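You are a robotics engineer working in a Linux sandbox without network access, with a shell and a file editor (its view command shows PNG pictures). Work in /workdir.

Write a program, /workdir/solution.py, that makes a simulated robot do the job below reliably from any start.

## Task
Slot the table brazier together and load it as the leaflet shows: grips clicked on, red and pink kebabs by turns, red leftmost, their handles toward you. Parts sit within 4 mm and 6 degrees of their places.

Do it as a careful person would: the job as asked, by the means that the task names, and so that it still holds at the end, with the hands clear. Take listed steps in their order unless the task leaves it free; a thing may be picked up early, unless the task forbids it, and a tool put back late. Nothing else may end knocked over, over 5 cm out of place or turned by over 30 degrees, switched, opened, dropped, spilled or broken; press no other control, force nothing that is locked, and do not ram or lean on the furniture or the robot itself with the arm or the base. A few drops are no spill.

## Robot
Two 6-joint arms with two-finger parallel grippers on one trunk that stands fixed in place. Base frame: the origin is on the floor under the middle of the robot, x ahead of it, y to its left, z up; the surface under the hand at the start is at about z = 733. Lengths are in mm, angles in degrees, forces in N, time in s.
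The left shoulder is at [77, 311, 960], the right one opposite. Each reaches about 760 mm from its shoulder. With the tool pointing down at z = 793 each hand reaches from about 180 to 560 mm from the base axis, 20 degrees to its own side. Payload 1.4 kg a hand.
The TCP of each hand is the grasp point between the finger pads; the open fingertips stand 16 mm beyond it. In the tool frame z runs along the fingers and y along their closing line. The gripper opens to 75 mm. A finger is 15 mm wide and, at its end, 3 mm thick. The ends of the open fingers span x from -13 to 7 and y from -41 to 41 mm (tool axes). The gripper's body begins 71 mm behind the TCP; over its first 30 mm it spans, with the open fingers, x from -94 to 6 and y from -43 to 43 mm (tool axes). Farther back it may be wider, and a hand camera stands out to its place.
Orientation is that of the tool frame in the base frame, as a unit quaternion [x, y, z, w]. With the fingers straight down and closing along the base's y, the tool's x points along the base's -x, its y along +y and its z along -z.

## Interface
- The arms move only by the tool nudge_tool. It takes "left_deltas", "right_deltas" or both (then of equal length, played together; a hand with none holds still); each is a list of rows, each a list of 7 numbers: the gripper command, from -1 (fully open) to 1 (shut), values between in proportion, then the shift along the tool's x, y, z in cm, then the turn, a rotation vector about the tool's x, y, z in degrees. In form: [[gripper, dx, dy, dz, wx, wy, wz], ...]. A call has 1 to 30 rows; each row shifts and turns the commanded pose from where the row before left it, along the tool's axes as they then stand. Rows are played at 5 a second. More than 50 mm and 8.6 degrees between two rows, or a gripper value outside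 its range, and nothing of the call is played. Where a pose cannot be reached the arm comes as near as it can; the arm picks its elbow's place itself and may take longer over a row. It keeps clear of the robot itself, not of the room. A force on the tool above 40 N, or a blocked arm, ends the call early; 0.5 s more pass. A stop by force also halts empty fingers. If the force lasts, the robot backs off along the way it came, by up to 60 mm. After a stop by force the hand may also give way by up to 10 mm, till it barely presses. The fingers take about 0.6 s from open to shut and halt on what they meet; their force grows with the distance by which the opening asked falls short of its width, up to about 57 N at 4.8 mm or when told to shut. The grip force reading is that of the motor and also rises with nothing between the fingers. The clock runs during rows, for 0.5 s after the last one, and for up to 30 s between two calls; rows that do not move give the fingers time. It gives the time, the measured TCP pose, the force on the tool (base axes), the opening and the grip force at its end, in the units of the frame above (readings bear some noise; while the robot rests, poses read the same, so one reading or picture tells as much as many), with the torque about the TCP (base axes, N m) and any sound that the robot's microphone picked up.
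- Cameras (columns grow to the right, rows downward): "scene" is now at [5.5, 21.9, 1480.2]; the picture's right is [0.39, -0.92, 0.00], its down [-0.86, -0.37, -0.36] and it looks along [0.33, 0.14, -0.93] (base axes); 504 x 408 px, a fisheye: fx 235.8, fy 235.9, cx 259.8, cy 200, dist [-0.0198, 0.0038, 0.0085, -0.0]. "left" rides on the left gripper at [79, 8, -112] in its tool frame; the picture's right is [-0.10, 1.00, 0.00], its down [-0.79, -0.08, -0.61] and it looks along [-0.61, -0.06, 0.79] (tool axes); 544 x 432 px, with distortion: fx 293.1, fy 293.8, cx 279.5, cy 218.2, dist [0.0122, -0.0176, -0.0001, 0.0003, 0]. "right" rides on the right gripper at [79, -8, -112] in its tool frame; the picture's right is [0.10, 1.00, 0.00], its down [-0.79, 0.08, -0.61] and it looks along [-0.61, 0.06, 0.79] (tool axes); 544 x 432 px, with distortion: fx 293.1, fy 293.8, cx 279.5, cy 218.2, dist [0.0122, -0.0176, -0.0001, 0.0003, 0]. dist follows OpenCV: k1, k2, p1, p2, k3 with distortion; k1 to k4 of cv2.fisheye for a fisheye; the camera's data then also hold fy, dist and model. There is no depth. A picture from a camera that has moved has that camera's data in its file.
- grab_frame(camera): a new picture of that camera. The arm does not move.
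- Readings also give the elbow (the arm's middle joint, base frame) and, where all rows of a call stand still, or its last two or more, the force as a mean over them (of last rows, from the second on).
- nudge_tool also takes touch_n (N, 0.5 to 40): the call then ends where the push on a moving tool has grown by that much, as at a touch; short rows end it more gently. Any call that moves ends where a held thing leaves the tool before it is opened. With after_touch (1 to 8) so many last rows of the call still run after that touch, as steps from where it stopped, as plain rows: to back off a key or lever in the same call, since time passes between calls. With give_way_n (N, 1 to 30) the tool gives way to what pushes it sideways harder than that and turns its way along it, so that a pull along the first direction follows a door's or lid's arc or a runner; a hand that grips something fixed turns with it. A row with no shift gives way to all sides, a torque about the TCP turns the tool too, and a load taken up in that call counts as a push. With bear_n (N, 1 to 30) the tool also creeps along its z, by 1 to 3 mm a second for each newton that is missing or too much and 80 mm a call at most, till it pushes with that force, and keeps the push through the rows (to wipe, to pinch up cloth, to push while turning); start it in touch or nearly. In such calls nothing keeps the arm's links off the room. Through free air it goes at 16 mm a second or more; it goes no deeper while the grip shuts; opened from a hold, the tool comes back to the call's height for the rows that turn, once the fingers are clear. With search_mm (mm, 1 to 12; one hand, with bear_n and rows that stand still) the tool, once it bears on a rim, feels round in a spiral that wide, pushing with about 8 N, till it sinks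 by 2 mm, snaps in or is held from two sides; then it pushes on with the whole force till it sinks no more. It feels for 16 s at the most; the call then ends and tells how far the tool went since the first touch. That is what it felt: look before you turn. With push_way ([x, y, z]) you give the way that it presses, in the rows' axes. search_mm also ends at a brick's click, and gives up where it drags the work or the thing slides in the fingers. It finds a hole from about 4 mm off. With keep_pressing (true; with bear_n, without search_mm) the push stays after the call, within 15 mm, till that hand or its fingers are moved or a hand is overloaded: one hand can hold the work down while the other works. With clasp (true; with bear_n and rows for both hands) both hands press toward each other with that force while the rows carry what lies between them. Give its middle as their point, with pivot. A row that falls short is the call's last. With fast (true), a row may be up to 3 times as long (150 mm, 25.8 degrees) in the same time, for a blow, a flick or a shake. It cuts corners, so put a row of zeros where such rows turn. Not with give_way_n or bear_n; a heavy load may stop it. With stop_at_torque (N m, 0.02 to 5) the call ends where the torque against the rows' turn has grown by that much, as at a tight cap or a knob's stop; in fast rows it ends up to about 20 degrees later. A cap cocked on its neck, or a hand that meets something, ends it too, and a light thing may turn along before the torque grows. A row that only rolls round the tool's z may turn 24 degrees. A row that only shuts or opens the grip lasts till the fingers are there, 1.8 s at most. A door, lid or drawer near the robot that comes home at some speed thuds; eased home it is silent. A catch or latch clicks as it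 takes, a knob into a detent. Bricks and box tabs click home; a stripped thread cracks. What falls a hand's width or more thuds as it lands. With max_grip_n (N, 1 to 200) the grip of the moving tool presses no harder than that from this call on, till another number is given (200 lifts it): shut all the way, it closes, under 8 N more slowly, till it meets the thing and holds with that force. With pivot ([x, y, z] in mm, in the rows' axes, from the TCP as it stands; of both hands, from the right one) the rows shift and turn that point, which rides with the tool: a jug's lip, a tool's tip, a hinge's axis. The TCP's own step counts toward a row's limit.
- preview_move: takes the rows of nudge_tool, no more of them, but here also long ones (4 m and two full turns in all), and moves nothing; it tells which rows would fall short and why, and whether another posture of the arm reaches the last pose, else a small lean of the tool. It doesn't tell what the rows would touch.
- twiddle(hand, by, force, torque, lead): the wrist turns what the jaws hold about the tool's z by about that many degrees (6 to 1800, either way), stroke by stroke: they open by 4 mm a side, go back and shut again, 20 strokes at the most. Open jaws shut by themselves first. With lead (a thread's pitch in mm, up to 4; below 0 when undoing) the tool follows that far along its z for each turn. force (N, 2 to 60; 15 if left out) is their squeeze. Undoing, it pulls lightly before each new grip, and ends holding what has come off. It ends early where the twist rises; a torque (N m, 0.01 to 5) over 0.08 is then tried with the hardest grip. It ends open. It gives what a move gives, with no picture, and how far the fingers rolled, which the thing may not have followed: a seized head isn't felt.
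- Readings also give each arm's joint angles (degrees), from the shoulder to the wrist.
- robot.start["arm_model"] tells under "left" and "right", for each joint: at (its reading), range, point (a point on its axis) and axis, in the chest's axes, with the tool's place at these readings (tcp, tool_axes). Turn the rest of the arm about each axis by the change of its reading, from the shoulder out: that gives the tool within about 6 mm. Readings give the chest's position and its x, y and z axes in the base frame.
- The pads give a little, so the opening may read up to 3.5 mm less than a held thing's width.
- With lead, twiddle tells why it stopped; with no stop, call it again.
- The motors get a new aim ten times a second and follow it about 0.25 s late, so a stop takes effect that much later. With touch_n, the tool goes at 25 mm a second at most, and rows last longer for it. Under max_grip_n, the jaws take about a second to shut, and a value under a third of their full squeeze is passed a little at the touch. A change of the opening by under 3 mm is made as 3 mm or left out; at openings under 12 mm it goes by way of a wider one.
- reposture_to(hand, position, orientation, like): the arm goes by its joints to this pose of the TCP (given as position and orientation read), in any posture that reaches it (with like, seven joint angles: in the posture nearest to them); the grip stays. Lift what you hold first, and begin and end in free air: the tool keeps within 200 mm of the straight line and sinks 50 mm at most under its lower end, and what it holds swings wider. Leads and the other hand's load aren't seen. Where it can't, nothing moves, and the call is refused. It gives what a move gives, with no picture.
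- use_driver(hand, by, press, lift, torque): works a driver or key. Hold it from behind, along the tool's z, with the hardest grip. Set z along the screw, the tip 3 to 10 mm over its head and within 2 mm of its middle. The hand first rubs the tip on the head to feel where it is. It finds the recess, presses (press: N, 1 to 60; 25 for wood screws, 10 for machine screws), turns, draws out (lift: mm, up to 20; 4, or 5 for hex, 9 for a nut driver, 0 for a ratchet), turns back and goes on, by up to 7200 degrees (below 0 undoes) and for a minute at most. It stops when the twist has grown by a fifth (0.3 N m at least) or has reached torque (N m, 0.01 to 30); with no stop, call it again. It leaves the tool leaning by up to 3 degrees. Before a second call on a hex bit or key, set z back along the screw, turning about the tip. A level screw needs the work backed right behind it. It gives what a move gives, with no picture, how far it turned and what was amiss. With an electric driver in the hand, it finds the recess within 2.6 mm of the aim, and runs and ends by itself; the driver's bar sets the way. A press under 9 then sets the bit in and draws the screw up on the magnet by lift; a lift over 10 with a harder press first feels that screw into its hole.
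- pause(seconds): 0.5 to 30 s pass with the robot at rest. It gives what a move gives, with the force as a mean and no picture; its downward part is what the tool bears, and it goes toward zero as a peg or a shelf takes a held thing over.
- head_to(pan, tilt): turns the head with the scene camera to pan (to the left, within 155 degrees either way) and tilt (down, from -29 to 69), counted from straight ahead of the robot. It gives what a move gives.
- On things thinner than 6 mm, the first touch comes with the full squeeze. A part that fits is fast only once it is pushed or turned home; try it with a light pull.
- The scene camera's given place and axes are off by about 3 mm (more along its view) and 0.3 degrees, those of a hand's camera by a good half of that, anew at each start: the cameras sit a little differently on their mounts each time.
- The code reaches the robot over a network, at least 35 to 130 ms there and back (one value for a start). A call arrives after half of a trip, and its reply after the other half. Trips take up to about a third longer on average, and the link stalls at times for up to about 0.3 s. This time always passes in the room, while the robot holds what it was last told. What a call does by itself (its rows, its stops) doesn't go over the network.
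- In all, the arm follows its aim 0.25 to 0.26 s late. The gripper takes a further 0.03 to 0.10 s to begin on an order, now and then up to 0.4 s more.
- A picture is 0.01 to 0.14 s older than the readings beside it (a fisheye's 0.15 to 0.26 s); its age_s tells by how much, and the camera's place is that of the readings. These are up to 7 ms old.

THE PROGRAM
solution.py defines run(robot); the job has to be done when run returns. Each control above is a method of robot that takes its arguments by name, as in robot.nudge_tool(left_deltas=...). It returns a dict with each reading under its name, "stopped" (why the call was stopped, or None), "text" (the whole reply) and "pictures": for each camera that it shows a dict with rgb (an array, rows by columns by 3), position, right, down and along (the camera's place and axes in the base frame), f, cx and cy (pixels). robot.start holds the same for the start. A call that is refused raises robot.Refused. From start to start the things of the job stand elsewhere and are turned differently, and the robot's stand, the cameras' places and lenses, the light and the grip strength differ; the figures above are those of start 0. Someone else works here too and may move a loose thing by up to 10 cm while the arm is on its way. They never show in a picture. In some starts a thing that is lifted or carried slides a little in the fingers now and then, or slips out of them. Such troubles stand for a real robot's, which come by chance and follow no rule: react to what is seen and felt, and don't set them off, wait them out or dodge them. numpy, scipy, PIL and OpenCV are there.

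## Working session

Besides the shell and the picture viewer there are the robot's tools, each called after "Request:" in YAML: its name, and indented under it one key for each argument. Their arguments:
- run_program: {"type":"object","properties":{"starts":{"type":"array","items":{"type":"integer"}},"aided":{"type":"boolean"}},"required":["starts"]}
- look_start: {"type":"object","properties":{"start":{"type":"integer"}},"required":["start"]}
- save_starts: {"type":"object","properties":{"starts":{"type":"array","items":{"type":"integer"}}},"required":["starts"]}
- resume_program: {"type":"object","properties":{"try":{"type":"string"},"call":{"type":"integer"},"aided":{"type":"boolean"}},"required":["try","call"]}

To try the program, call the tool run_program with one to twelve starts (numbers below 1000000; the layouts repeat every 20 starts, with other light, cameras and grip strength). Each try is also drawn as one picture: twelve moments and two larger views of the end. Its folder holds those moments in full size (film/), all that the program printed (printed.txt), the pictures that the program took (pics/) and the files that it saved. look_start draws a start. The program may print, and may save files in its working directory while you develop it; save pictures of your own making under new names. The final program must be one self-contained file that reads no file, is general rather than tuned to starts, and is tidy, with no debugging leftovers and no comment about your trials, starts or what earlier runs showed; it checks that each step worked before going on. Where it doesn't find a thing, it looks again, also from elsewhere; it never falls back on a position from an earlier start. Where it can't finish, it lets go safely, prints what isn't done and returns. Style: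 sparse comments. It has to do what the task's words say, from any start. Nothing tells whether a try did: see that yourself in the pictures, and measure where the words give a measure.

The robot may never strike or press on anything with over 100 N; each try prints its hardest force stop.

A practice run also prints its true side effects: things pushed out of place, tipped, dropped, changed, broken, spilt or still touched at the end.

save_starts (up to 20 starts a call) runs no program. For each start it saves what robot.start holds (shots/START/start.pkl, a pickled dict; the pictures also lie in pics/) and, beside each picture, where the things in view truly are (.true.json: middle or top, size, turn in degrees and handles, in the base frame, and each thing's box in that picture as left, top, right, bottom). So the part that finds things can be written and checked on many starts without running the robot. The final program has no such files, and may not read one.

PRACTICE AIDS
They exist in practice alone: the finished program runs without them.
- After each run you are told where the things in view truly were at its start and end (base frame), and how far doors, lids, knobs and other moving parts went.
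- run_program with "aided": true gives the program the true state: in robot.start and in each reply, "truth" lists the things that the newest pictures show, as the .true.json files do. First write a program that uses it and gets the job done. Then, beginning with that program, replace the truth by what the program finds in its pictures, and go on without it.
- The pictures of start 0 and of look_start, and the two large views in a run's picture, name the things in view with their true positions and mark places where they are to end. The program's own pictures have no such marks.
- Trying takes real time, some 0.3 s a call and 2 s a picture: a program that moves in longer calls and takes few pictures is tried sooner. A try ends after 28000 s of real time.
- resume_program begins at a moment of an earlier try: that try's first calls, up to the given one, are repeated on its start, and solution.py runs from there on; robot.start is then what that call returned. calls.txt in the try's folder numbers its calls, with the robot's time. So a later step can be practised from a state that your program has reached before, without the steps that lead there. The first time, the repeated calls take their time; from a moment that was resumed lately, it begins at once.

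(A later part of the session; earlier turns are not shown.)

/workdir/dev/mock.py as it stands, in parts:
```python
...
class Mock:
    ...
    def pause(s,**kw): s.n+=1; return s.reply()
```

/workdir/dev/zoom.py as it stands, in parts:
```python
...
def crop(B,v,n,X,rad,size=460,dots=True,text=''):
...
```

```bash
cd /workdir; python3 dev/measure.py <<'EOF'
361: 467 -65 747 89; 468 57 803 179; 402 -64 808 -91; 466 -187 803 -1; 532 -65 808 -90; 467 -64 791 -91; 466 2 795 -91; 466 -133 795 -90; 433 30 839 -91; 433 -7 839 -91; 433 -45 839 -91; 433 -159 839 -91; 430 -121 839 -91; 432 -84 839 -91; 466 -187 863 179; 468 57 863 -1
362: 454 22 747 -91; 455 144 803 179; 389 22 808 89; 452 -100 803 -1; 519 21 808 89; 454 21 791 89; 453 -46 795 -91; 452 91 795 90; 418 -35 839 -91; 418 -72 839 -90; 421 117 839 -91; 420 79 839 -90; 419 41 839 -91; 419 4 839 -91; 455 144 863 179; 452 -100 863 -1
363: 501 92 747 -80; 478 211 803 -169; 437 80 808 100; 523 -28 803 -169; 565 104 808 100; 501 92 791 -80; 514 25 795 -79; 489 158 795 100; 452 179 839 -80; 457 142 839 -80; 477 29 839 -80; 469 66 839 -79; 465 104 839 -80; 485 -8 839 -79; 478 211 863 -170; 523 -28 863 10
EOF
ls runs/104_start360; ls runs/104_start360/pics | tail -30; tail -75 runs/104_start360/calls.txt | cut -c1-330
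```

```text
361 worst 1.9 mm (pink), 1 deg
362 worst 3.0 mm (briq), 1 deg
363 worst 3.0 mm (red), 1 deg
calls.txt
film
film.png
pics
printed.txt
solution.py
500_right.json
500_right.png
501_left.json
501_left.png
506_left.json
506_left.png
510_right.json
510_right.png
518_right.json
518_right.png
520_right.json
520_right.png
524_right.json
524_right.png
525_left.json
525_left.png
531_left.json
531_left.png
535_right.json
535_right.png
552_scene.json
552_scene.png
559_scene.json
559_scene.png
567_scene.json
567_scene.png
573_right.json
573_right.png
579_right.json
579_right.png
457 794.7 s nudge_tool
458 796.7 s nudge_tool
459 796.8 s grab_frame
460 803.0 s nudge_tool
461 803.8 s nudge_tool
462 807.3 s nudge_tool
463 807.4 s grab_frame
464 808.9 s nudge_tool
465 810.1 s nudge_tool
466 811.3 s nudge_tool
467 812.9 s pause
468 813.8 s nudge_tool
469 815.8 s nudge_tool
470 815.9 s grab_frame
471 821.7 s nudge_tool
472 821.8 s grab_frame
473 823.3 s nudge_tool
474 827.4 s nudge_tool
475 829.2 s nudge_tool
476 829.3 s grab_frame
477 829.8 s grab_frame
478 831.2 s nudge_tool
479 833.0 s nudge_tool
480 834.2 s nudge_tool
481 835.1 s nudge_tool
482 836.9 s nudge_tool
483 837.0 s grab_frame
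484 841.6 s nudge_tool
485 842.5 s nudge_tool
486 846.6 s nudge_tool
487 846.7 s grab_frame
488 847.9 s nudge_tool
489 849.1 s nudge_tool
490 850.4 s nudge_tool
491 851.4 s nudge_tool
492 853.0 s pause
493 853.8 s nudge_tool
494 855.8 s nudge_tool
495 857.9 s pause
496 860.2 s nudge_tool
497 861.6 s nudge_tool
498 863.7 s pause
499 865.0 s nudge_tool
500 867.1 s pause
501 871.1 s nudge_tool
502 872.2 s head_to
503 872.3 s grab_frame
504 875.0 s nudge_tool
505 877.1 s pause
506 879.5 s nudge_tool
507 881.6 s pause
508 882.7 s nudge_tool
509 883.8 s head_to
510 883.9 s grab_frame
511 886.6 s nudge_tool
512 888.8 s pause
513 891.2 s nudge_tool
514 893.3 s pause
515 894.8 s nudge_tool
516 897.0 s pause
517 898.1 s head_to
518 898.2 s grab_frame
519 900.6 s nudge_tool
520 902.8 s pause
521 905.6 s nudge_tool
522 907.7 s pause
523 913.0 s nudge_tool
524 913.1 s grab_frame
525 915.4 s nudge_tool
526 916.7 s nudge_tool
527 918.0 s nudge_tool
528 918.8 s nudge_tool
529 920.8 s nudge_tool
530 920.9 s grab_frame
531 926.2 s nudge_tool
```

View /workdir/runs/104_start360/film.png

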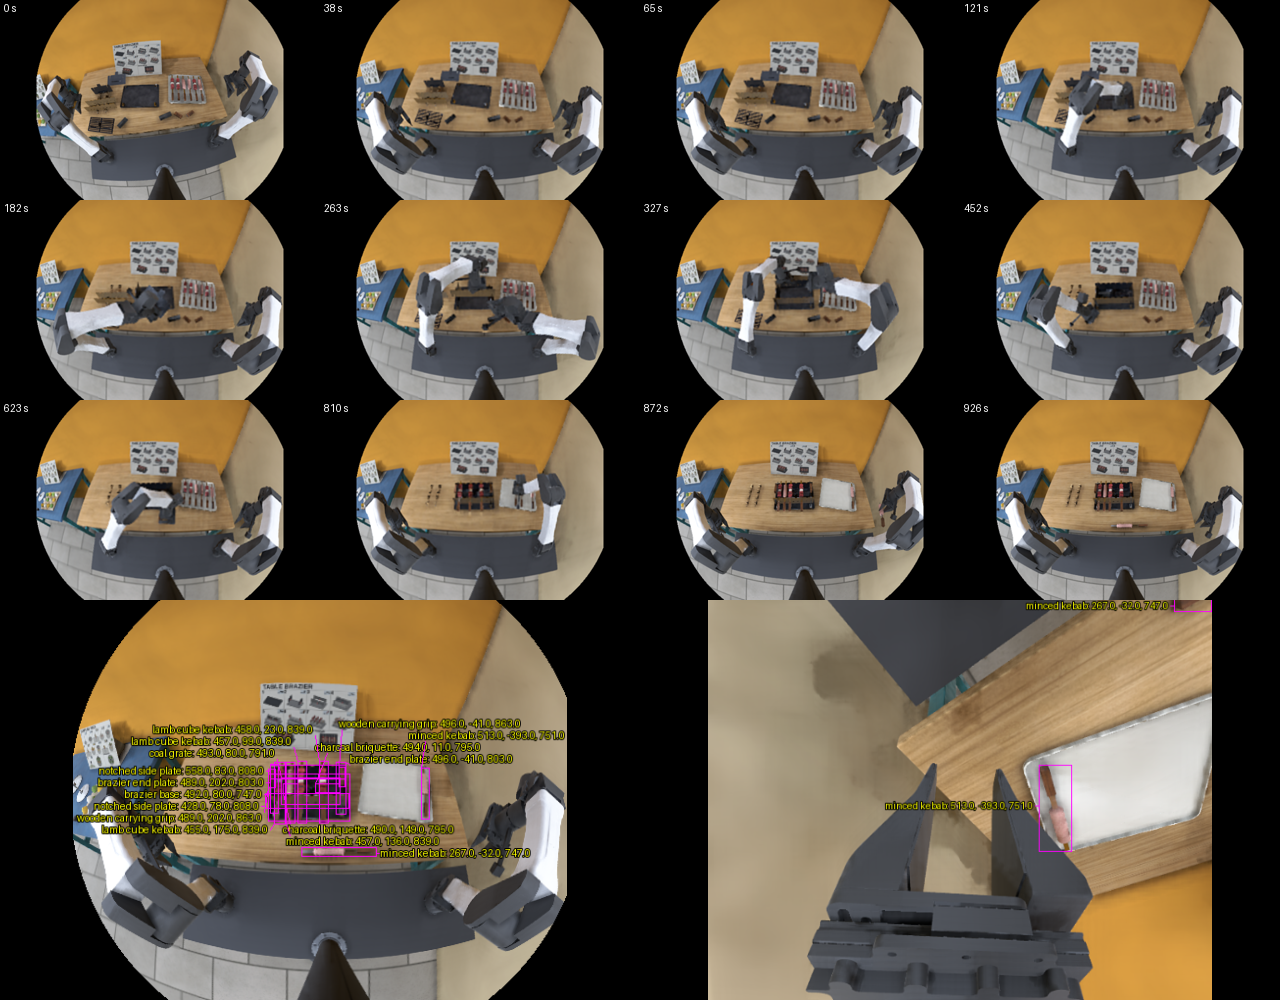

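```bash
cd /workdir; cat src/f_motion.py
```

```text
from e_search import *  # DEV


# ---------------------------------------------------------------- motion

class Setback(Exception):
    """A step did not work out; the job looks again and retries."""


class Lost(Setback):
    """A thing is not where it was believed to be."""

    def __init__(self, name):
        super().__init__(f"lost sight of {name}")
        self.name = name


PARKED = dict(left=np.linspace((56, -25, 28, 80, 0, 0), (41, 20, -12, 75, 0, 0), 6),
              right=np.linspace((-42, -25, 28, 80, 0, 0), (-27, 20, -12, 75, 0, 0), 6))
JOINT_FRICTION = np.array([0.03, 0.24, 0.08, 0.22, 0.24, 0.26])
JOINT_GIVE = np.array([0.17, 0.17, 0.17, 4.0, 4.0, 4.0])


def inside(shape, points, reach=60.0):
    """Distance of points from a shape, both in its frame; exact only below `reach`."""
    flat = points.reshape(-1, 3).astype(np.float32)
    out = np.full(len(flat), reach, np.float32)
    near = np.flatnonzero(((flat > shape.corners.min(0) - reach) & (flat < shape.corners.max(0) + reach)).all(1))
    if len(near):
        planes, ends, flat = shape.planes.astype(np.float32), np.cumsum(shape.counts), flat[near].T
        heights = [(planes[a:b, :3] @ flat + planes[a:b, 3:]).max(0) for a, b in zip(ends - shape.counts, ends)]
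        out[near] = np.minimum(np.min(heights, 0), reach)
    return out.reshape(points.shape[:-1])


def distance_to(belief, names, points, reach=60.0):
    flat = points.reshape(-1, 3).astype(np.float32)
    low, high, out = flat.min(0), flat.max(0), np.full(len(flat), reach, np.float32)
    for name in names:
        T, s = belief.pose(name), belief.shape(name)
        middle = carry(T, [s.middle])[0]
        if norm(middle - np.clip(middle, low, high)) < s.radius + reach:
            T = inv(T).astype(np.float32)
            out = np.minimum(out, inside(s, flat @ T[:3, :3].T + T[:3, 3], reach))
    return out.reshape(points.shape[:-1])


def body_room(points):
    """Distance of points from the robot's trunk, deck and shoulders, less the margin that the arms keep."""
    x, y, z = np.moveaxis(points, -1, 0)
    deck = np.max([x - DECK[0] - 15, np.abs(y) - DECK[1] - 12, z - DECK[2] + 8], 0)
    return np.min([np.hypot(x + 10, y) - 90, deck, np.maximum(np.hypot(x - 75, np.abs(y) - 300) - 54, z - 1000)], 0)


def clearance(belief, hand, tools, opening=None, ignore=(), loads=None, reach=40.0, sink=0.0):
    """Least distance of the hand, its arm and what it holds from everything else, for each tool pose."""
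    if loads is None:
        loads = {name: belief.relative(name, hand)[0] for name in belief.held(hand)}
    shape = hand_shape(hand, round(belief.opening[hand] if opening is None else opening))
    skin = np.vstack([shape.skin] + [carry(T, belief.shape(name).skin) for name, T in loads.items()])
    points = carry(tools, skin)
    names = [n for n in list(belief.things) + [OTHER[hand]] if n not in ignore and n not in loads]
    sparse, own, (right, left) = points[..., ::5, :], arm_spheres(hand, tools), belief.fence
    as_read = carry(forward(hand, belief.solve(hand, tools)[0]), np.vstack([shape.corners, skin[::7]]))
    gaps = [distance_to(belief, names, points, reach), points[..., 2] - belief.floor + sink * (skin[:, 2] > -20),
            body_room(as_read), body_room(own[..., 6:, :]) - ARM_RADII[6:] + 10,
            sparse[..., 1] - right, left - sparse[..., 1], own[..., 1] - ARM_RADII - right,
            distance_to(belief, names, own, reach + 55) - ARM_RADII, own[..., 2] - ARM_RADII - TABLE,
            norm(sparse[..., None, :] - own[..., None, :2, :]).min(-1) - 35]
    if reach < 20:
        theirs = np.vstack([carry(belief.pose(name), belief.shape(name).skin) for name in names])
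        theirs = theirs[norm(theirs[:, None] - tools[..., :3, 3].reshape(-1, 3)[::7]).min(1) < 200]
        gaps += [inside(shape, carry(inv(tools), theirs), reach)] * (len(theirs) > 0)
    if OTHER[hand] not in ignore:
        other = arm_spheres(OTHER[hand], belief.pose(OTHER[hand]))
        gaps += [(norm(sparse[..., None, :] - other) - ARM_RADII).min(-1),
                 (norm(own[..., None, :] - other) - ARM_RADII - ARM_RADII[:, None]).min(-1)]
    return np.min([g.min(-1) for g in gaps], 0)


def effort(hand, a, b):
    """Roughly the seconds that a move between two sets of joint angles takes."""
    A, B = forward(hand, a), forward(hand, b)
    return np.maximum(norm(A[..., :3, 3] - B[..., :3, 3]) / 200, norm(a - b) / 45)


def plan_path(belief, hand, goal, margin=22.0):
    """Motor angles from here to the goal by a lazy roadmap search, or None."""
    start = belief.joints[hand]
    ends = belief.true_tool(hand, np.array([start, goal]))
    room = clearance(belief, hand, ends)

    def free(joints):
        tools = belief.true_tool(hand, joints)
        away = norm(tools[:, None, :3, 3] - ends[:, :3, 3])
        needed = np.minimum(margin, (room - 2.5 + 0.12 * away).min(1))
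        return clearance(belief, hand, tools, reach=margin + 5) >= needed

    def joined(a, b):
        path = np.linspace(a, b, int(effort(hand, a, b) * 12) + 3)[1:-1]
        return free(path[::3]).all() and free(path).all()

    if joined(start, goal):
        return [goal]
    rng = np.random.default_rng(1)
    for count in (60, 250):
        share = np.r_[np.zeros(4), np.ones(4), np.clip(rng.uniform(-0.2, 1.2, count), 0, 1)]
        offsets = np.c_[rng.normal(-20, 50, count), rng.normal(0, 50, count), rng.uniform(0, 220, count)]
        offsets = np.vstack([np.outer([30, 60, 100, 150] * 2, UP), offsets])
        tilts = np.vstack([np.zeros((8, 6)), np.c_[np.zeros((count, 3)), rng.normal(0, count / 15 + 8, (count, 3))]])
        tools = shift(*offsets.T) @ belief.true_tool(hand, start + share[:, None] * (goal - start)) @ from_vector(tilts)
        nodes, spare = belief.solve(hand, tools)
        nodes = nodes[spare > 2]
        nodes = np.vstack([start, goal, nodes[free(nodes)] if len(nodes) else nodes])
        cost = effort(hand, nodes[:, None], nodes[None]) + 0.3
        cost[0, 1] = cost[1, 0] = np.inf
        checked = set()
        while len(checked) < 150:
            length, before = dijkstra(np.where(np.isfinite(cost), cost, 0), indices=1, return_predecessors=True)
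            if not np.isfinite(length[0]):
                break
            route = [0]
            while route[-1] != 1:
                route.append(before[route[-1]])
            for i, j in zip(route, route[1:]):
                if (i, j) not in checked:
                    checked.add((i, j))
                    if not joined(nodes[i], nodes[j]):
                        cost[i, j] = cost[j, i] = np.inf
                        break
            else:
                return list(nodes[route[1:]])
    return None


class Rig:
    """The robot's arms and cameras, tied to the belief."""

    def __init__(self, robot):
        self.robot, self.belief, self.heard = robot, Belief(), ""
        self.tool, self.lens, self.aim, self.command, self.drag, self.trim, self.asked = ({} for _ in range(7))
        self.take(robot.start)
        for camera, picture in robot.start["pictures"].items():
            self.mount(camera, picture)
        for hand in HANDS:
            self.aim[hand] = self.command[hand] = self.belief.joints[hand]
            self.drag[hand], self.trim[hand], self.asked[hand] = np.zeros(6), np.zeros(6), 75.0

    def take(self, reply):
        self.reply = reply
        self.heard += str(reply.get("heard") or "")
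        for hand in HANDS:
            T = shift(*reply[hand + "_position"])
            T[:3, :3] = Rotation.from_quat(reply[hand + "_orientation"]).as_matrix()
            self.tool[hand] = T
            self.belief.read(hand, T, reply[hand + "_grip_width"])
        return reply

    def mount(self, camera, picture):
        C = frame(picture["right"], picture["down"], picture["along"], picture["position"])
        C[:3, :3] = Rotation.from_matrix(C[:3, :3]).as_matrix()
        if camera in HANDS:
            C = inv(self.tool[camera]) @ C
            if norm(C[:3, 3] - CAMERA_PLACE[camera]) < 4:
                C[:3, 3] = CAMERA_PLACE[camera]
        self.belief.mounts[camera], self.lens[camera] = C, View(camera, picture)

    def picture(self, camera):
        picture = self.robot.grab_frame(camera=camera)["pictures"][camera]
        if camera not in HANDS:
            self.mount(camera, picture)
        return View(camera, picture)

    def play(self, hand, commands, **options):
        """Sends the steps between commanded motor angles as rows. Returns why the move was stopped, or None."""
        far, angle = gap(forward(hand, commands[:-1]), forward(hand, commands[1:]))
        counts = np.maximum(far / 47, angle / 8).astype(int) + 1
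        pieces = [np.linspace(a, b, n, False) for a, b, n in zip(commands, commands[1:], counts)]
        poses = forward(hand, np.vstack(pieces + [commands[-1]]))
        steps = to_vector(inv(poses[:-1]) @ poses[1:]) * (0.1, 0.1, 0.1, 1, 1, 1)
        rows = np.c_[np.full(len(steps), 1 - self.asked[hand] / 37.5), steps].tolist()
        for k in range(0, len(rows), 30):
            try:
                reply = self.take(self.robot.nudge_tool(**{hand + "_deltas": rows[k:k + 30]}, **options))
                stopped = reply["stopped"] or "out of reach" * ("out of reach" in reply["text"])
            except self.robot.Refused:
                stopped = "refused"
            if stopped:
                self.take_over(hand)
                return stopped
        return None

    def take_over(self, hand):
        """Goes on from where the robot itself has left the hand."""
        self.aim[hand], self.trim[hand] = self.belief.joints[hand], np.zeros(6)
        self.command[hand] = self.aim[hand] + self.lead(hand, self.aim[hand]) + self.drag[hand]

    def lead(self, hand, joints):
        """What the command needs beyond the motor angles to bear the load."""
        return self.trim[hand] - JOINT_GIVE * self.belief.torques(hand, joints, links=False)

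    def follow(self, hand, path, speed=220.0, contact=False, **options):
        """Moves through motor angles, leading each joint by its friction. In contact the lag is kept."""
        knots = [self.aim[hand]] + list(path)
        dense = np.vstack([np.linspace(a, b, 30)[k > 0:] for k, (a, b) in enumerate(zip(knots, knots[1:]))])
        tools = forward(hand, dense)
        far, angle = gap(tools[:-1], tools[1:])
        rows = np.r_[0, np.cumsum(np.maximum(far / (speed / 5), angle / min(7.0, speed / 15)) + 1e-6)]
        steps = np.ones(int(rows[-1]) + 1)
        if len(steps) > 2:
            steps = np.r_[0.5, steps, 0.4]
        marks = np.r_[0, np.cumsum(steps), steps.sum()] * rows[-1] / steps.sum()
        joints = np.column_stack([np.interp(marks, rows, column) for column in dense.T])
        drags = [self.drag[hand]]
        for step in np.diff(joints, axis=0):
            drags.append(np.clip(drags[-1] + 4 * step, -JOINT_FRICTION, JOINT_FRICTION))
        commands = joints + drags + self.lead(hand, joints)
        commands[0] = self.command[hand]
        commands[1:] = np.clip(commands[1:], *LIMITS)
        self.aim[hand], self.drag[hand], self.command[hand] = joints[-1], drags[-1], commands[-1]
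        stopped = self.play(hand, commands, **options)
        if not contact and not stopped:
            miss = 0.75 * (self.aim[hand] - self.belief.joints[hand])
            self.aim[hand] = self.aim[hand] - miss
            if self.belief.held(hand):
                self.trim[hand] = self.trim[hand] + miss
            else:
                self.command[hand] = self.command[hand] - miss
        return stopped

    def relax(self, hand):
        """Ends all pushing and bearing, so that the hand stays put when it lets go."""
        self.aim[hand], self.trim[hand], self.drag[hand] = self.belief.joints[hand], np.zeros(6), np.zeros(6)
        self.play(hand, np.linspace(self.command[hand], self.aim[hand], 4))
        self.command[hand] = self.aim[hand]

    def lag(self, hand):
        """How far the tool stands from where it was sent."""
        return self.tool[hand][:3, 3] - forward(hand, self.aim[hand])[:3, 3]

    def settle(self, hand, T, within=1.2, tries=3):
        """Takes out what the soft joints leave between the tool and T."""
        for _ in range(tries):
            A = self.belief.pose(hand)
            if max(norm((A - T)[:3, 3] * (1, 1, 0.5)), 2 * gap(A, T)[1]) < within:
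                break
            if self.follow(hand, [self.belief.solve(hand, T)[0]], 60):
                raise Setback("the hand met something")

    def travel(self, hand, goal, margin=22.0):
        """Free move around everything, to motor angles."""
        if norm(goal - self.belief.joints[hand]) < 0.3:
            return
        path = plan_path(self.belief, hand, goal, margin)
        if path is None:
            raise Setback("no way there")
        if self.follow(hand, path, 150 if self.belief.held(hand) else 220):
            raise Setback("the move was stopped")
        if gap(self.tool[hand], forward(hand, goal))[0] > 20:
            raise Setback("the arm fell short")

    def go(self, hand, T, margin=22.0):
        goal, spare = self.belief.solve(hand, T)
        if spare < 0:
            raise Setback("out of reach")
        self.travel(hand, goal, margin)

    def parking(self, hand):
        """Motor angles out of the way; farther from the shoulder if what the hand holds needs the room."""
        room = clearance(self.belief, hand, self.belief.true_tool(hand, PARKED[hand]), ignore=[OTHER[hand]])
        return PARKED[hand][np.argmax(np.minimum(room, 30)) if self.belief.held(hand) else 0]

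    def park(self, hand):
        """Takes the hand out of the way. The other one goes first if it hems this one in."""
        goal = self.parking(hand)
        if norm(goal - self.belief.joints[hand]) > 4:
            if plan_path(self.belief, hand, goal) is None:
                self.travel(OTHER[hand], self.parking(OTHER[hand]))
            self.travel(hand, goal)

    def glide(self, hand, T, speed=80.0, within=None, **options):
        """Straight move. Returns why it was stopped, or None."""
        A = self.belief.true_tool(hand, self.aim[hand])
        step = to_vector(inv(A) @ T)
        shares = np.linspace(0, 1, int(norm(step[:3]) / 15 + norm(step[3:]) / 6) + 2)[1:]
        path, spare = self.belief.solve(hand, A @ from_vector(shares[:, None] * step))
        if spare.min() < -1.5:
            raise Setback("out of reach")
        stopped = self.follow(hand, path, speed, **options)
        if within and not stopped:
            self.settle(hand, T, within)
        return stopped

    def jaws(self, hand, opening, force=200):
        self.asked[hand] = float(np.clip(opening, 0, 75))
        self.play(hand, np.zeros((2, 6)), max_grip_n=force)
        return self.belief.opening[hand]
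```

```bash
cd /workdir; cat > solution.py <<'EOF'
def run(robot):
    print("stopped:", robot.start.get("stopped"))
    print(robot.start["text"])
    r = robot.pause(seconds=1.5)
    print(r["right_grip_width"], r["right_gripper_force"])
    raise SystemExit
EOF
```

```text
(no output)
```

Request:
resume_program:
  try: "104_start360"
  call: 494

```text
start 360: the program ran to its end; ended at 858 s after 1 calls; force stops 0; side effects: mangal minced is still touched; picture: runs/105_start360/film.png
truly, at the start (base frame, mm): brazier base middle [517.0, 103.0, 747.0], turned -98.0 degrees; brazier end plate middle [729.0, 313.0, 762.0], turned 85.0 degrees; notched side plate middle [440.0, 430.0, 776.0], turned -90.0 degrees; brazier end plate middle [605.0, 430.0, 801.0], turned -90.0 degrees; notched side plate middle [495.0, 430.0, 776.0], turned -90.0 degrees; coal grate middle [313.0, 433.0, 749.0], turned 81.0 degrees; charcoal briquette middle [309.0, 244.0, 749.0], turned 134.0 degrees; charcoal briquette middle [319.0, -65.0, 749.0], turned 107.0 degrees; lamb cube kebab middle [556.0, -162.0, 751.0], turned -100.0 degrees; minced kebab middle [539.0, -254.0, 751.0], turned -100.0 degrees; lamb cube kebab middle [547.0, -208.0, 751.0], turned -100.0 degrees; minced kebab middle [513.0, -393.0, 751.0], turned -100.0 degrees; lamb cube kebab middle [522.0, -347.0, 751.0], turned -100.0 degrees; minced kebab middle [530.0, -301.0, 751.0], turned -100.0 degrees; wooden carrying grip middle [314.0, -158.0, 739.0], turned 44.0 degrees; wooden carrying grip middle [311.0, -246.0, 739.0], turned 115.0 degrees
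truly, at the end (base frame, mm): brazier base middle [492.0, 80.0, 747.0], turned -88.0 degrees; brazier end plate middle [496.0, -41.0, 803.0], turned 2.0 degrees; notched side plate middle [428.0, 78.0, 808.0], turned 92.0 degrees; brazier end plate middle [489.0, 202.0, 803.0], turned -178.0 degrees; notched side plate middle [558.0, 83.0, 808.0], turned 92.0 degrees; coal grate middle [493.0, 80.0, 791.0], turned 92.0 degrees; charcoal briquette middle [494.0, 11.0, 795.0], turned 92.0 degrees; charcoal briquette middle [490.0, 149.0, 795.0], turned 92.0 degrees; lamb cube kebab middle [455.0, 175.0, 839.0], turned -88.0 degrees; minced kebab middle [457.0, 136.0, 839.0], turned -88.0 degrees; lamb cube kebab middle [457.0, 99.0, 839.0], turned -88.0 degrees; minced kebab middle [513.0, -393.0, 751.0], turned -100.0 degrees; lamb cube kebab middle [458.0, 23.0, 839.0], turned -88.0 degrees; minced kebab middle [529.0, -300.0, 784.0], turned -100.0 degrees; wooden carrying grip middle [489.0, 202.0, 863.0], turned -179.0 degrees; wooden carrying grip middle [496.0, -41.0, 863.0], turned 2.0 degrees
stopped: stopped in row 5 (right hand): the held thing left the tool; the commanded pose is now the measured one
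clock: 855.8
left_position: [138.9, 418.1, 1002.5]
left_orientation: [-0.469, 0.881, 0.027, 0.056]
left_wrist_force: [0.6, -0.1, -0.1]
left_torque: [-0.01, -0.04, -0.01]
left_grip_width: 31.8
left_gripper_force: 0.0
left_joint angles: [-56.5, -25.0, 0.0, 118.0, 79.9, 89.7, -0.4]
left_elbow: [10.1, 224.0, 1198.9]
right_position: [540.7, -300.6, 797.9]
right_orientation: [0.11, 0.949, -0.038, 0.292]
right_wrist_force: [0.5, -0.8, -2.1]
right_torque: [0.04, -0.01, 0.01]
right_grip_width: 24.2
right_gripper_force: 2.5
right_joint angles: [1.8, 37.4, 0.0, 102.2, 7.1, 98.8, 12.4]
right_elbow: [240.2, -293.9, 1169.8]
right joints allow a turn about the tool's z of: [100.0, -130.0]
chest position: [0.2, 0.0, 960.0]
chest axes: [[1.0, 0.0, 0.0], [0.0, 1.0, 0.0], [0.0, 0.0, 1.0]]
head pan, tilt: [0.1, 57.9]
stopped in row 5 (right hand): the held thing left the tool; the commanded pose is now the measured one
24.2 2.5
```

```bash
cd /workdir; cp bak/solution_ctx26a.py solution.py; cat src/i_handling.py | sed -n 100,360p
```

```text
        return True

    def let_go(self, hand, name, parent=None, resting=True):
        self.belief.attach(name, parent)
        if resting:
            self.relax(hand)
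        self.jaws(hand, self.grasp[hand].opening, self.grasp[hand].force)
        self.trim[hand] = np.zeros(6)

    def seize(self, hand, name, g):
        """Looks at the thing from above, goes down and shuts the fingers on it."""
        B = self.belief

        def over(height, depth=-g.run):
            return shift(z=height) @ B.pose(name) @ g.pose @ shift(z=depth)

        high = max(headroom(B, name, B.pose(name), over(0)), 20)
        self.missed.append((hand, name, g.pose))
        self.park(OTHER[hand])
        self.jaws(hand, g.opening)
        for _ in range(3):
            self.go(hand, over(high))
            found = self.observe(hand, [name])[name]
            if hidden(found):
                found = self.observe("scene", [name])[name]
            if not (found.ok or hidden(found)):
                raise Lost(name)
            if gap(B.pose(hand), over(high))[0] < 8:
                break
        self.settle(hand, over(high), 2)
        self.glide(hand, over(0), 70)
        if gap(B.pose(hand), over(0))[0] < 7:
            self.settle(hand, over(0), 1.5)
            self.glide(hand, over(0, g.push), 40, contact=True)
        note("at grasp", self.lag(hand))  # DEV
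        if gap(B.pose(hand), over(0, 0))[0] > 6 + g.push or not self.close_on(hand, name, g):
            self.glide(hand, over(max((B.pose(hand) - over(0))[2, 3], 0)))
            self.glide(hand, over(high))
            raise Setback(f"missed {name}")
        self.missed.pop()

    def pick(self, hand, name, g):
        B = self.belief
        self.seize(hand, name, g)
        T, self.origin[name] = B.pose(hand), B.pose(name)
        self.fallen.pop(name, None)
        if self.glide(hand, shift(z=max(headroom(B, name, B.pose(name), T), g.lift)) @ T, 50):
            raise Setback(f"{name} did not come along")
        self.confirm(name, hand, "scene")
        if KINDS[name] in ON_EDGE:
            settle_blade(B, [SimpleNamespace(view=self.view, joints=B.joints)], name, 0.1)
        note("in hand", B.opening[hand], to_vector(B.relative(name, hand, g.held)[0]), B.on_edge or "")  # DEV

    def meeting(self, giver, name, choices, costs):
        """A pose in the air at which the other hand can take the thing, and its grasp there; or None."""
        B, taker = self.belief, OTHER[giver]
        local = B.relative(name, giver)[0]
        costs = taking_costs(giver, self.grasp[giver], local, choices, costs)
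        usable = [k for k in np.argsort(costs)[:24] if np.isfinite(costs[k])]
        joints = self.rng.uniform((-70, 0, 0, -20, -70, -110), (10, 0, 0, 100, 70, 110), (1500, 6))
        tools = forward(giver, joints * (SIDE[giver], 1, 1, 1, 1, 1))
        tools[:, :3, 3] = self.rng.uniform((320, -90, 920), (470, 130, 1030), (len(tools), 3))
        spare = B.solve(giver, tools @ shift(z=-40))[1]
        spare = np.minimum(spare, B.solve(giver, tools)[1])
        tools, spare = tools[spare > 8], spare[spare > 8]
        taking = tools[:, None] @ local @ choices.pose[usable]
        theirs = np.minimum(B.solve(taker, taking)[1], B.solve(taker, taking @ shift(z=-55))[1])
        spare = np.minimum(spare[:, None], theirs)
        cost = np.where(spare > 8, 40 / spare, np.inf) + costs[usable]
        cost += 1.5 * (tools[:, None, 2, 2] + taking[..., 2, 2])
        before = dict(B.joints)
        try:
            for i, k in zip(*np.unravel_index(np.argsort(cost, None)[:80], cost.shape)):
                g = choices[usable[k]]
                B.joints[giver] = B.solve(giver, tools[i])[0]
                both = np.array([taking[i, k], taking[i, k] @ shift(z=-55)])
                if (np.isfinite(cost[i, k]) and clearance(B, giver, tools[i], ignore=[taker]) > 25
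                        and clearance(B, taker, both, g.opening, [name, giver]).min() > 25
                        and clearance(B, taker, both, g.opening, [name]).min() > 6):
                    return tools[i], g
        finally:
            B.joints.update(before)
        return None

    def hand_over(self, giver, name, T, g):
        B, taker = self.belief, OTHER[giver]

        def before(distance):
            return B.pose(name) @ g.pose @ shift(z=-distance)

        self.park(taker)
        self.go(giver, T)
        self.confirm(name, giver, "scene")
        self.jaws(taker, g.opening)
        self.go(taker, before(55))
        self.confirm(name, taker, giver)
        self.glide(taker, before(42), 60, within=2)
        self.observe(taker, [name])
        self.settle(taker, before(42), 2)
        self.glide(taker, before(0), 50, contact=True)
        note("taking", self.lag(taker))  # DEV
        if not self.close_on(taker, name, g):
            self.glide(taker, B.pose(taker) @ shift(z=-55))
            raise Setback(f"missed {name}")
        self.follow(taker, [B.joints[taker]], contact=True)
        self.relax(giver)
        self.jaws(giver, self.grasp[giver].opening)
        self.glide(giver, B.pose(giver) @ shift(z=-40))
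        self.park(giver)
        self.confirm(name, taker, "scene")

    def press(self, hand):
        """Pushes straight down, harder and harder, till a snap has been heard."""
        for force in (6, 12, 18, 24, 29, 33):
            if "snap" in self.heard or self.bear(hand, force):
                break
        if self.belief.pressing[hand]:
            self.bear(hand, 0.0)
        return "snap" in self.heard

    def bear(self, hand, force):
        self.belief.pressing[hand] = force
        note("press", force, to_vector(self.belief.pose(hand)), self.lag(hand), self.reply[hand + "_wrist_force"])  # DEV
        return self.follow(hand, [self.aim[hand]], contact=True)

    def lower(self, hand, name, T):
        """Sets the held thing down at T, outside the brazier."""
        B = self.belief

        def over(height):
            return shift(z=height) @ T @ inv(B.relative(name, hand)[0])

        self.park(OTHER[hand])
        self.go(hand, over(50))
        self.observe(hand, [name])
        self.glide(hand, over(10), 60, within=2)
        self.glide(hand, over(-1), 40, contact=True)
        if (B.pose(name) - T)[2, 3] > 4:
            raise Setback(f"{name} does not reach the table")
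        self.let_go(hand, name)
        enter(B, name, B.things[name].kind, settled(B.shape(name), T), 3)
        self.glide(hand, shift(z=60) @ B.pose(hand))
        self.confirm(name, hand, "scene")

    def misfit(self, name, place):
        return to_vector(inv(place.pose) @ self.belief.relative(name, place.on)[0])

    def slide_along(self, hand, name, place, within):
        """Shifts the held part on its seat, the ways that this leaves it free, till it lies as it should."""
        B = self.belief
        for _ in range(3):
            excess = self.misfit(name, place)[:3] * np.equal(place.stage.play[:3], FREE)
            if norm(excess) > within:
                note("along", self.misfit(name, place))  # DEV
                back = shift(*-0.8 * B.pose(name)[:3, :3] @ excess)
                self.glide(hand, back @ B.true_tool(hand, self.aim[hand]), 30, contact=True)

    def compare(self, name, other, cameras):
        """Measures where the held thing is against another, in pictures from several sides."""
        views, fits = [], []
        for camera in cameras:
            found = self.observe(camera, [name, other])
            part = found[name]
            if views and camera in HANDS and part.seen > 20 and part.quality < 0.66:
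                if self.find_in_hand(name, self.view, max(part.quality, 0.5)):
                    part.moved = part.ok = True
                if not part.ok:
                    raise Lost(name)
            # Whatever seems to have moved has to agree with the earlier pictures as well.
            for view in views * (part.moved or found[other].moved):
                fit(self.belief, view, [name])
                fit(self.belief, view, [other])
                self.explain(view)
            fits.append(part)
            views.append(self.view)
        if not any(map(shows, fits)):
            raise Lost(name)

    def put(self, hand, name, place):
        """Lowers the held thing into its place and lets go."""
        B, helper, stage = self.belief, OTHER[hand], place.stage
        focus = [name, place.on]

        def over(height, aside=(0, 0)):
            seat = B.pose(place.on) @ place.pose @ shift(*aside) @ place.slant
            return shift(z=height) @ seat @ inv(B.relative(name, hand)[0])

        def dips(aside):
            self.glide(hand, over(stage.entry + 4, aside), 40, within=0.6)
            self.glide(hand, over(stage.entry - stage.dip, aside), 25, contact=True)
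            note("dip", aside, self.misfit(name, place), self.lag(hand))  # DEV
            return self.misfit(name, place)[2] < stage.entry - 0.6 * stage.dip

        self.park(helper)
        self.go(hand, over(stage.rise))
        if place.on != "base":
            B.loosen(place.on, [0.2, 0.2, 0.2, 0.7, 0.1, 0.1])
        support = self.observe(hand, focus)[place.on]
        if support.seen > 8 and not support.ok:
            self.confirm("base", "scene")
        self.settle(hand, over(stage.rise), 3)
        B.loosen(name, [1, 0.2, 1, 0.2, 1, 0.2], B.pose(hand))
        mouth = carry(B.pose(place.on) @ place.pose, [(B.shape(name).middle[0], 0, stage.entry)])
        H = B.relative(name, place.on)[1]
        posted = any(self.aim_camera(helper, mouth, focus, H, (190, far), margin)
                     for far, margin in ((320, 45), (380, 45), (380, 34)))
        cameras, trim = [hand, helper if posted else "scene"], self.trim[hand]
        if stage.kind == "side_plate":
            # The hand's own camera sees it only from its edge, and would not show how it has slid.
            self.compare(name, place.on, cameras)
        for _ in range(3):
            self.trim[hand] = trim
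            self.glide(hand, over(stage.entry + 8), 60, within=2)
            note("blind", self.misfit(name, place))  # DEV
            self.compare(name, place.on, cameras)
            note("mouth", self.misfit(name, place), B.spread(name, place.on))  # DEV
            self.heard = ""
            if not stage.dip:
                self.settle(hand, over(stage.entry + 8), 0.8)
            elif not any(map(dips, stage.hops)):
                continue
            if place.on != "base":
                # The support rocks in its sockets; the part takes it along to where it stands upright.
                B.put(place.on, KINDS[place.on], self.placed[place.on].pose, [0.5] * 6, "base")
            halt = max(stage.halt, stage.rails - lowest(hand, over(0)[None], np.array([40.0]))[0])
            if stage.halt:
                self.glide(hand, over(halt), 40)
                self.observe(hand, [name])
                note("halt", halt, self.misfit(name, place))  # DEV
                self.settle(hand, over(halt), 0.8)
                note("halt", self.misfit(name, place))  # DEV
            for height in stage.steps:
                self.glide(hand, over(height), 40, contact=True)
                if self.misfit(name, place)[2] > height + 7:
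                    break
            if stage.kind == "end_plate":
                # It would go down beside its sockets just as well.
                self.observe(hand, focus)
            if "kebab" in name:
                self.slide_along(hand, name, place, 1.5)
            _, beside, short = self.misfit(name, place)[:3] - place.slant[:3, 3]
            note("down", self.misfit(name, place), self.lag(hand))  # DEV
            home = short < stage.safe and abs(beside) < stage.play[1] + 4
            if "snap" in self.heard or home and (not stage.snap or self.press(hand)):
                break
        else:
            self.glide(hand, over(stage.rise))
            raise Setback(f"{name} does not go in")
        self.let_go(hand, name, "base", bool(stage.steps))
        self.placed[name] = place
        B.things[name].local = B.things[name].local @ inv(place.slant)
        sinking = [1, 1, 2 + max(short, 0), 2, 2, 1]
        B.loosen(name, np.add(sinking, lengthwise(name, 2)))
        B.constrain(name, place.on, place.pose, stage.play)
        rise = max(headroom(B, name, B.pose(name), B.pose(hand)) + 10, stage.rise / 2)
        aside = 1.3 * (B.pose(name) @ place.slant)[:2, 2] * rise
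        self.glide(hand, shift(*aside, rise) @ B.pose(hand), 70)
        found = self.observe(cameras[-1], [name])[name]
        if found.seen > 25 and not found.ok:
            B.loosen(name, sinking)
            raise Lost(name)
```

```bash
cd /workdir; cmp solution.py bak/solution_ctx26a.py && echo restored; for r in runs/10[234]_start*; do echo -n "$r: "; awk '$4=="pause"{d=$2-p; printf "%s(%.1f) ", $1, d} {p=$2}' $r/calls.txt; echo; done; sed -n '/def give_up_on/,/^$/p' solution.py; sed -n 2895,2974p solution.py
```

```text
restored
runs/102_start344: 485(1.6) 510(1.6) 536(1.6) 
runs/102_start345: 117(2.1) 526(1.5) 529(2.1) 557(1.5) 581(1.6) 
runs/102_start346: 85(2.1) 477(1.5) 501(1.6) 528(1.6) 
runs/102_start347: 512(1.5) 539(1.6) 563(1.5) 
runs/103_start348: 464(1.6) 467(2.0) 496(1.6) 521(1.5) 533(2.1) 
runs/103_start349: 551(1.6) 575(1.6) 599(1.6) 
runs/103_start350: 473(1.6) 499(1.5) 524(1.6) 
runs/103_start351: 492(1.6) 497(2.1) 516(1.6) 545(1.6) 569(1.6) 
runs/103_start352: 637(1.5) 662(1.5) 686(1.6) 
runs/103_start353: 474(1.5) 499(1.6) 524(1.6) 529(2.1) 549(1.6) 
runs/103_start354: 411(1.5) 436(1.6) 461(1.6) 
runs/103_start355: 498(1.6) 501(2.1) 531(1.6) 555(1.6) 
runs/103_start356: 495(1.6) 515(1.6) 538(1.5) 563(1.6) 
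runs/103_start357: 274(2.0) 532(1.6) 557(1.5) 583(1.5) 
runs/103_start358: 52(2.1) 547(1.6) 573(1.6) 600(1.5) 
runs/103_start359: 510(1.6) 537(1.6) 583(1.6) 
runs/104_start360: 467(1.6) 492(1.6) 495(2.1) 498(2.1) 500(2.1) 505(2.1) 507(2.1) 512(2.2) 514(2.1) 516(2.2) 520(2.2) 522(2.1) 
runs/104_start361: 528(1.6) 556(1.6) 568(2.1) 587(1.8) 
runs/104_start362: 376(2.0) 442(1.5) 469(1.6) 494(1.5) 
runs/104_start363: 464(1.6) 469(2.1) 489(1.6) 515(1.6) 539(1.6) 
    def give_up_on(self, name):
        """Keeps only a note of where the thing was last."""
        self.fallen[name] = self.belief.pose(name)
        self.forget(name)

            if B.pose(hand)[2, 3] < TALLEST or clearance(B, hand, B.pose(hand), ignore=[OTHER[hand]]) < 10:
                rising = shift(z=[50, 35, 20, 0]) @ B.pose(hand)
                self.glide(hand, rising[np.argmax(B.solve(hand, rising)[1] > 0)], 50)

    def recover(self, setback):
        """Looks at everything anew, and more closely at a thing that fell or was lost from sight."""
        B, name, shots = self.belief, getattr(setback, "name", None), []
        self.back_off()
        dropped = sorted(set(self.fallen) - set(self.placed))
        self.search()
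        for other in dropped:
            self.find_fallen(other)
        if name not in B.things:
            return
        if KINDS[name] == "grip":
            self.inspected.discard(name)
        parent = B.things[name].parent
        if parent in HANDS:
            self.find_in_hand(name, self.picture(parent))
            return self.confirm(name, "scene", parent)
        for _ in range(2):
            if self.glance(carry(B.pose(name), B.shape(name).corners), shots, (250, 350)):
                found = track(B, self.view, name, ([10, 10, 6, 6, 6, 8], shift(*centre(B, name))))
                if shows(found) and found.quality > 0.65:
                    return
        if name != "base":
            self.give_up_on(name)
            self.find_fallen(name)
        elif not self.placed:
            self.forget(name)

    def set_down(self, hand, name):
        """Leaves the held thing on a free spot, or else on whatever lies right below it."""
        B, spots = self.belief, self.free_spots(hand, name)[:3]
        spots.insert(0 if "plate" in name else 3, self.origin[name])
        for T in spots:
            with contextlib.suppress(*TROUBLES):
                if B.held(hand):
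                    self.lower(hand, name, T)
        if B.held(hand):
            drops = shift(z=-np.arange(0, 400, 2.0))
            points = carry(drops @ B.pose(name), B.shape(name).skin)
            room = np.minimum(distance_to(B, set(B.things) - {name}, points, 5), points[..., 2] - TABLE).min(1)
            self.glide(hand, drops[np.argmax(room < 1)] @ B.pose(hand), 40, contact=True)
            self.let_go(hand, name)
            self.glide(hand, shift(z=60) @ B.pose(hand))

    def retire(self):
        """Sets down whatever is still held and takes the hands away."""
        for hand in HANDS:
            with contextlib.suppress(*TROUBLES):
                self.back_off()
            for name in self.belief.held(hand):
                with contextlib.suppress(*TROUBLES):
                    self.set_down(hand, name)
            with contextlib.suppress(*TROUBLES):
                self.park(hand)

    def work(self):
        setback, furthest, moves = None, 0, 0
        while self.setbacks <= GIVE_UP and moves < 45:
            try:
                if setback:
                    self.recover(setback)
                setback = None
                if self.step():
                    break
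            except TROUBLES as trouble:
                print(f"setback: {trouble}")
                setback, self.setbacks = trouble, self.setbacks + 1
            moves += 1
            if len(self.placed) > furthest:
                furthest, self.setbacks, moves = len(self.placed), 0, 0
        self.retire()
        left = [name for name, kind in KINDS.items() if kind in PARTS and not self.sits(name)]
        print("not done: " + ", ".join(left) if left else "the brazier is assembled and loaded")


def run(robot):
    Job(robot).work()
```

```bash
cd /workdir; for p in "103_start351 488 518" "103_start353 520 551" "104_start363 460 491"; do set -- $p; echo == $1; sed -n "$2,$3p" runs/$1/calls.txt | tr '\n' ';' | sed 's/nudge_tool/n/g; s/ s / /g'; echo; python3 - <<EOF
import glob,os
calls=[l.split() for l in open('runs/$1/calls.txt') if l[0].isdigit()]
g=[int(c[0]) for c in calls if c[3]=='grab_frame']
pics=sorted(glob.glob('runs/$1/pics/*.png'))
print(len(g),len(pics))
pics=pics[len(pics)-len(g):]
print([(c,os.path.basename(p)) for c,p in zip(g,pics) if $2<=c<=$3])
EOF
done
```

```text
== 103_start351
488 841.7 n;489 842.9 n;490 844.0 n;491 845.2 n;492 846.8 pause;493 847.6 n;494 849.8 n;495 849.9 grab_frame;496 853.8 n;497 855.9 pause;498 857.1 n;499 860.8 n;500 861.9 head_to;501 861.9 grab_frame;502 863.7 n;503 864.7 n;504 867.9 n;505 868.0 grab_frame;506 870.4 n;507 870.4 grab_frame;508 873.0 n;509 873.1 grab_frame;510 880.8 n;511 884.8 n;512 884.9 grab_frame;513 886.3 n;514 887.5 n;515 888.5 n;516 890.1 pause;517 890.8 n;518 892.8 n;
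160 163
[(495, '540_right.png'), (501, '547_scene.png'), (505, '551_right.png'), (507, '553_right.png'), (509, '555_right.png'), (512, '558_right.png')]
== 103_start353
520 884.8 n;521 886.0 n;522 887.2 n;523 888.4 n;524 890.0 pause;525 890.8 n;526 892.8 n;527 892.9 grab_frame;528 896.4 n;529 898.5 pause;530 899.7 n;531 903.4 n;532 904.5 head_to;533 904.6 grab_frame;534 906.2 n;535 907.2 n;536 912.2 n;537 912.2 grab_frame;538 914.8 n;539 914.9 grab_frame;540 917.1 n;541 917.2 grab_frame;542 924.6 n;543 929.3 n;544 929.3 grab_frame;545 930.7 n;546 931.7 n;547 932.9 n;548 933.9 n;549 935.5 pause;550 936.3 n;551 938.3 n;
150 153
[(527, '576_right.png'), (533, '582_scene.png'), (537, '586_right.png'), (539, '588_right.png'), (541, '590_right.png'), (544, '593_right.png')]
== 104_start363
460 817.1 n;461 818.3 n;462 819.5 n;463 820.9 n;464 822.5 pause;465 823.3 n;466 825.6 n;467 825.7 grab_frame;468 829.0 n;469 831.1 pause;470 832.3 n;471 834.5 n;472 838.1 n;473 839.2 head_to;474 839.3 grab_frame;475 841.2 n;476 842.2 n;477 846.6 n;478 846.7 grab_frame;479 853.4 n;480 853.5 grab_frame;481 856.1 n;482 856.2 grab_frame;483 863.1 n;484 867.8 n;485 867.9 grab_frame;486 869.3 n;487 870.5 n;488 872.0 n;489 873.6 pause;490 874.4 n;491 876.6 n;
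149 152
[(467, '514_right.png'), (474, '521_scene.png'), (478, '525_right.png'), (480, '527_right.png'), (482, '529_right.png'), (485, '532_right.png')]
```

```bash
cd /workdir; python3 - <<'EOF'
from PIL import Image
rows=[('103_start351',['540_right','547_scene','551_right']),('103_start353',['576_right','582_scene','586_right']),('104_start363',['514_right','521_scene','525_right'])]
W=Image.new('RGB',(1500,1200))
for i,(r,ps) in enumerate(rows):
    for j,p in enumerate(ps):
        im=Image.open(f'runs/{r}/pics/{p}.png').convert('RGB')
        if 'scene' in p: im=im.crop((150,90,450,330))
        W.paste(im.resize((500,400)),(500*j,400*i))
W.save('/tmp/slips.png')
EOF
```

```text
(no output)
```

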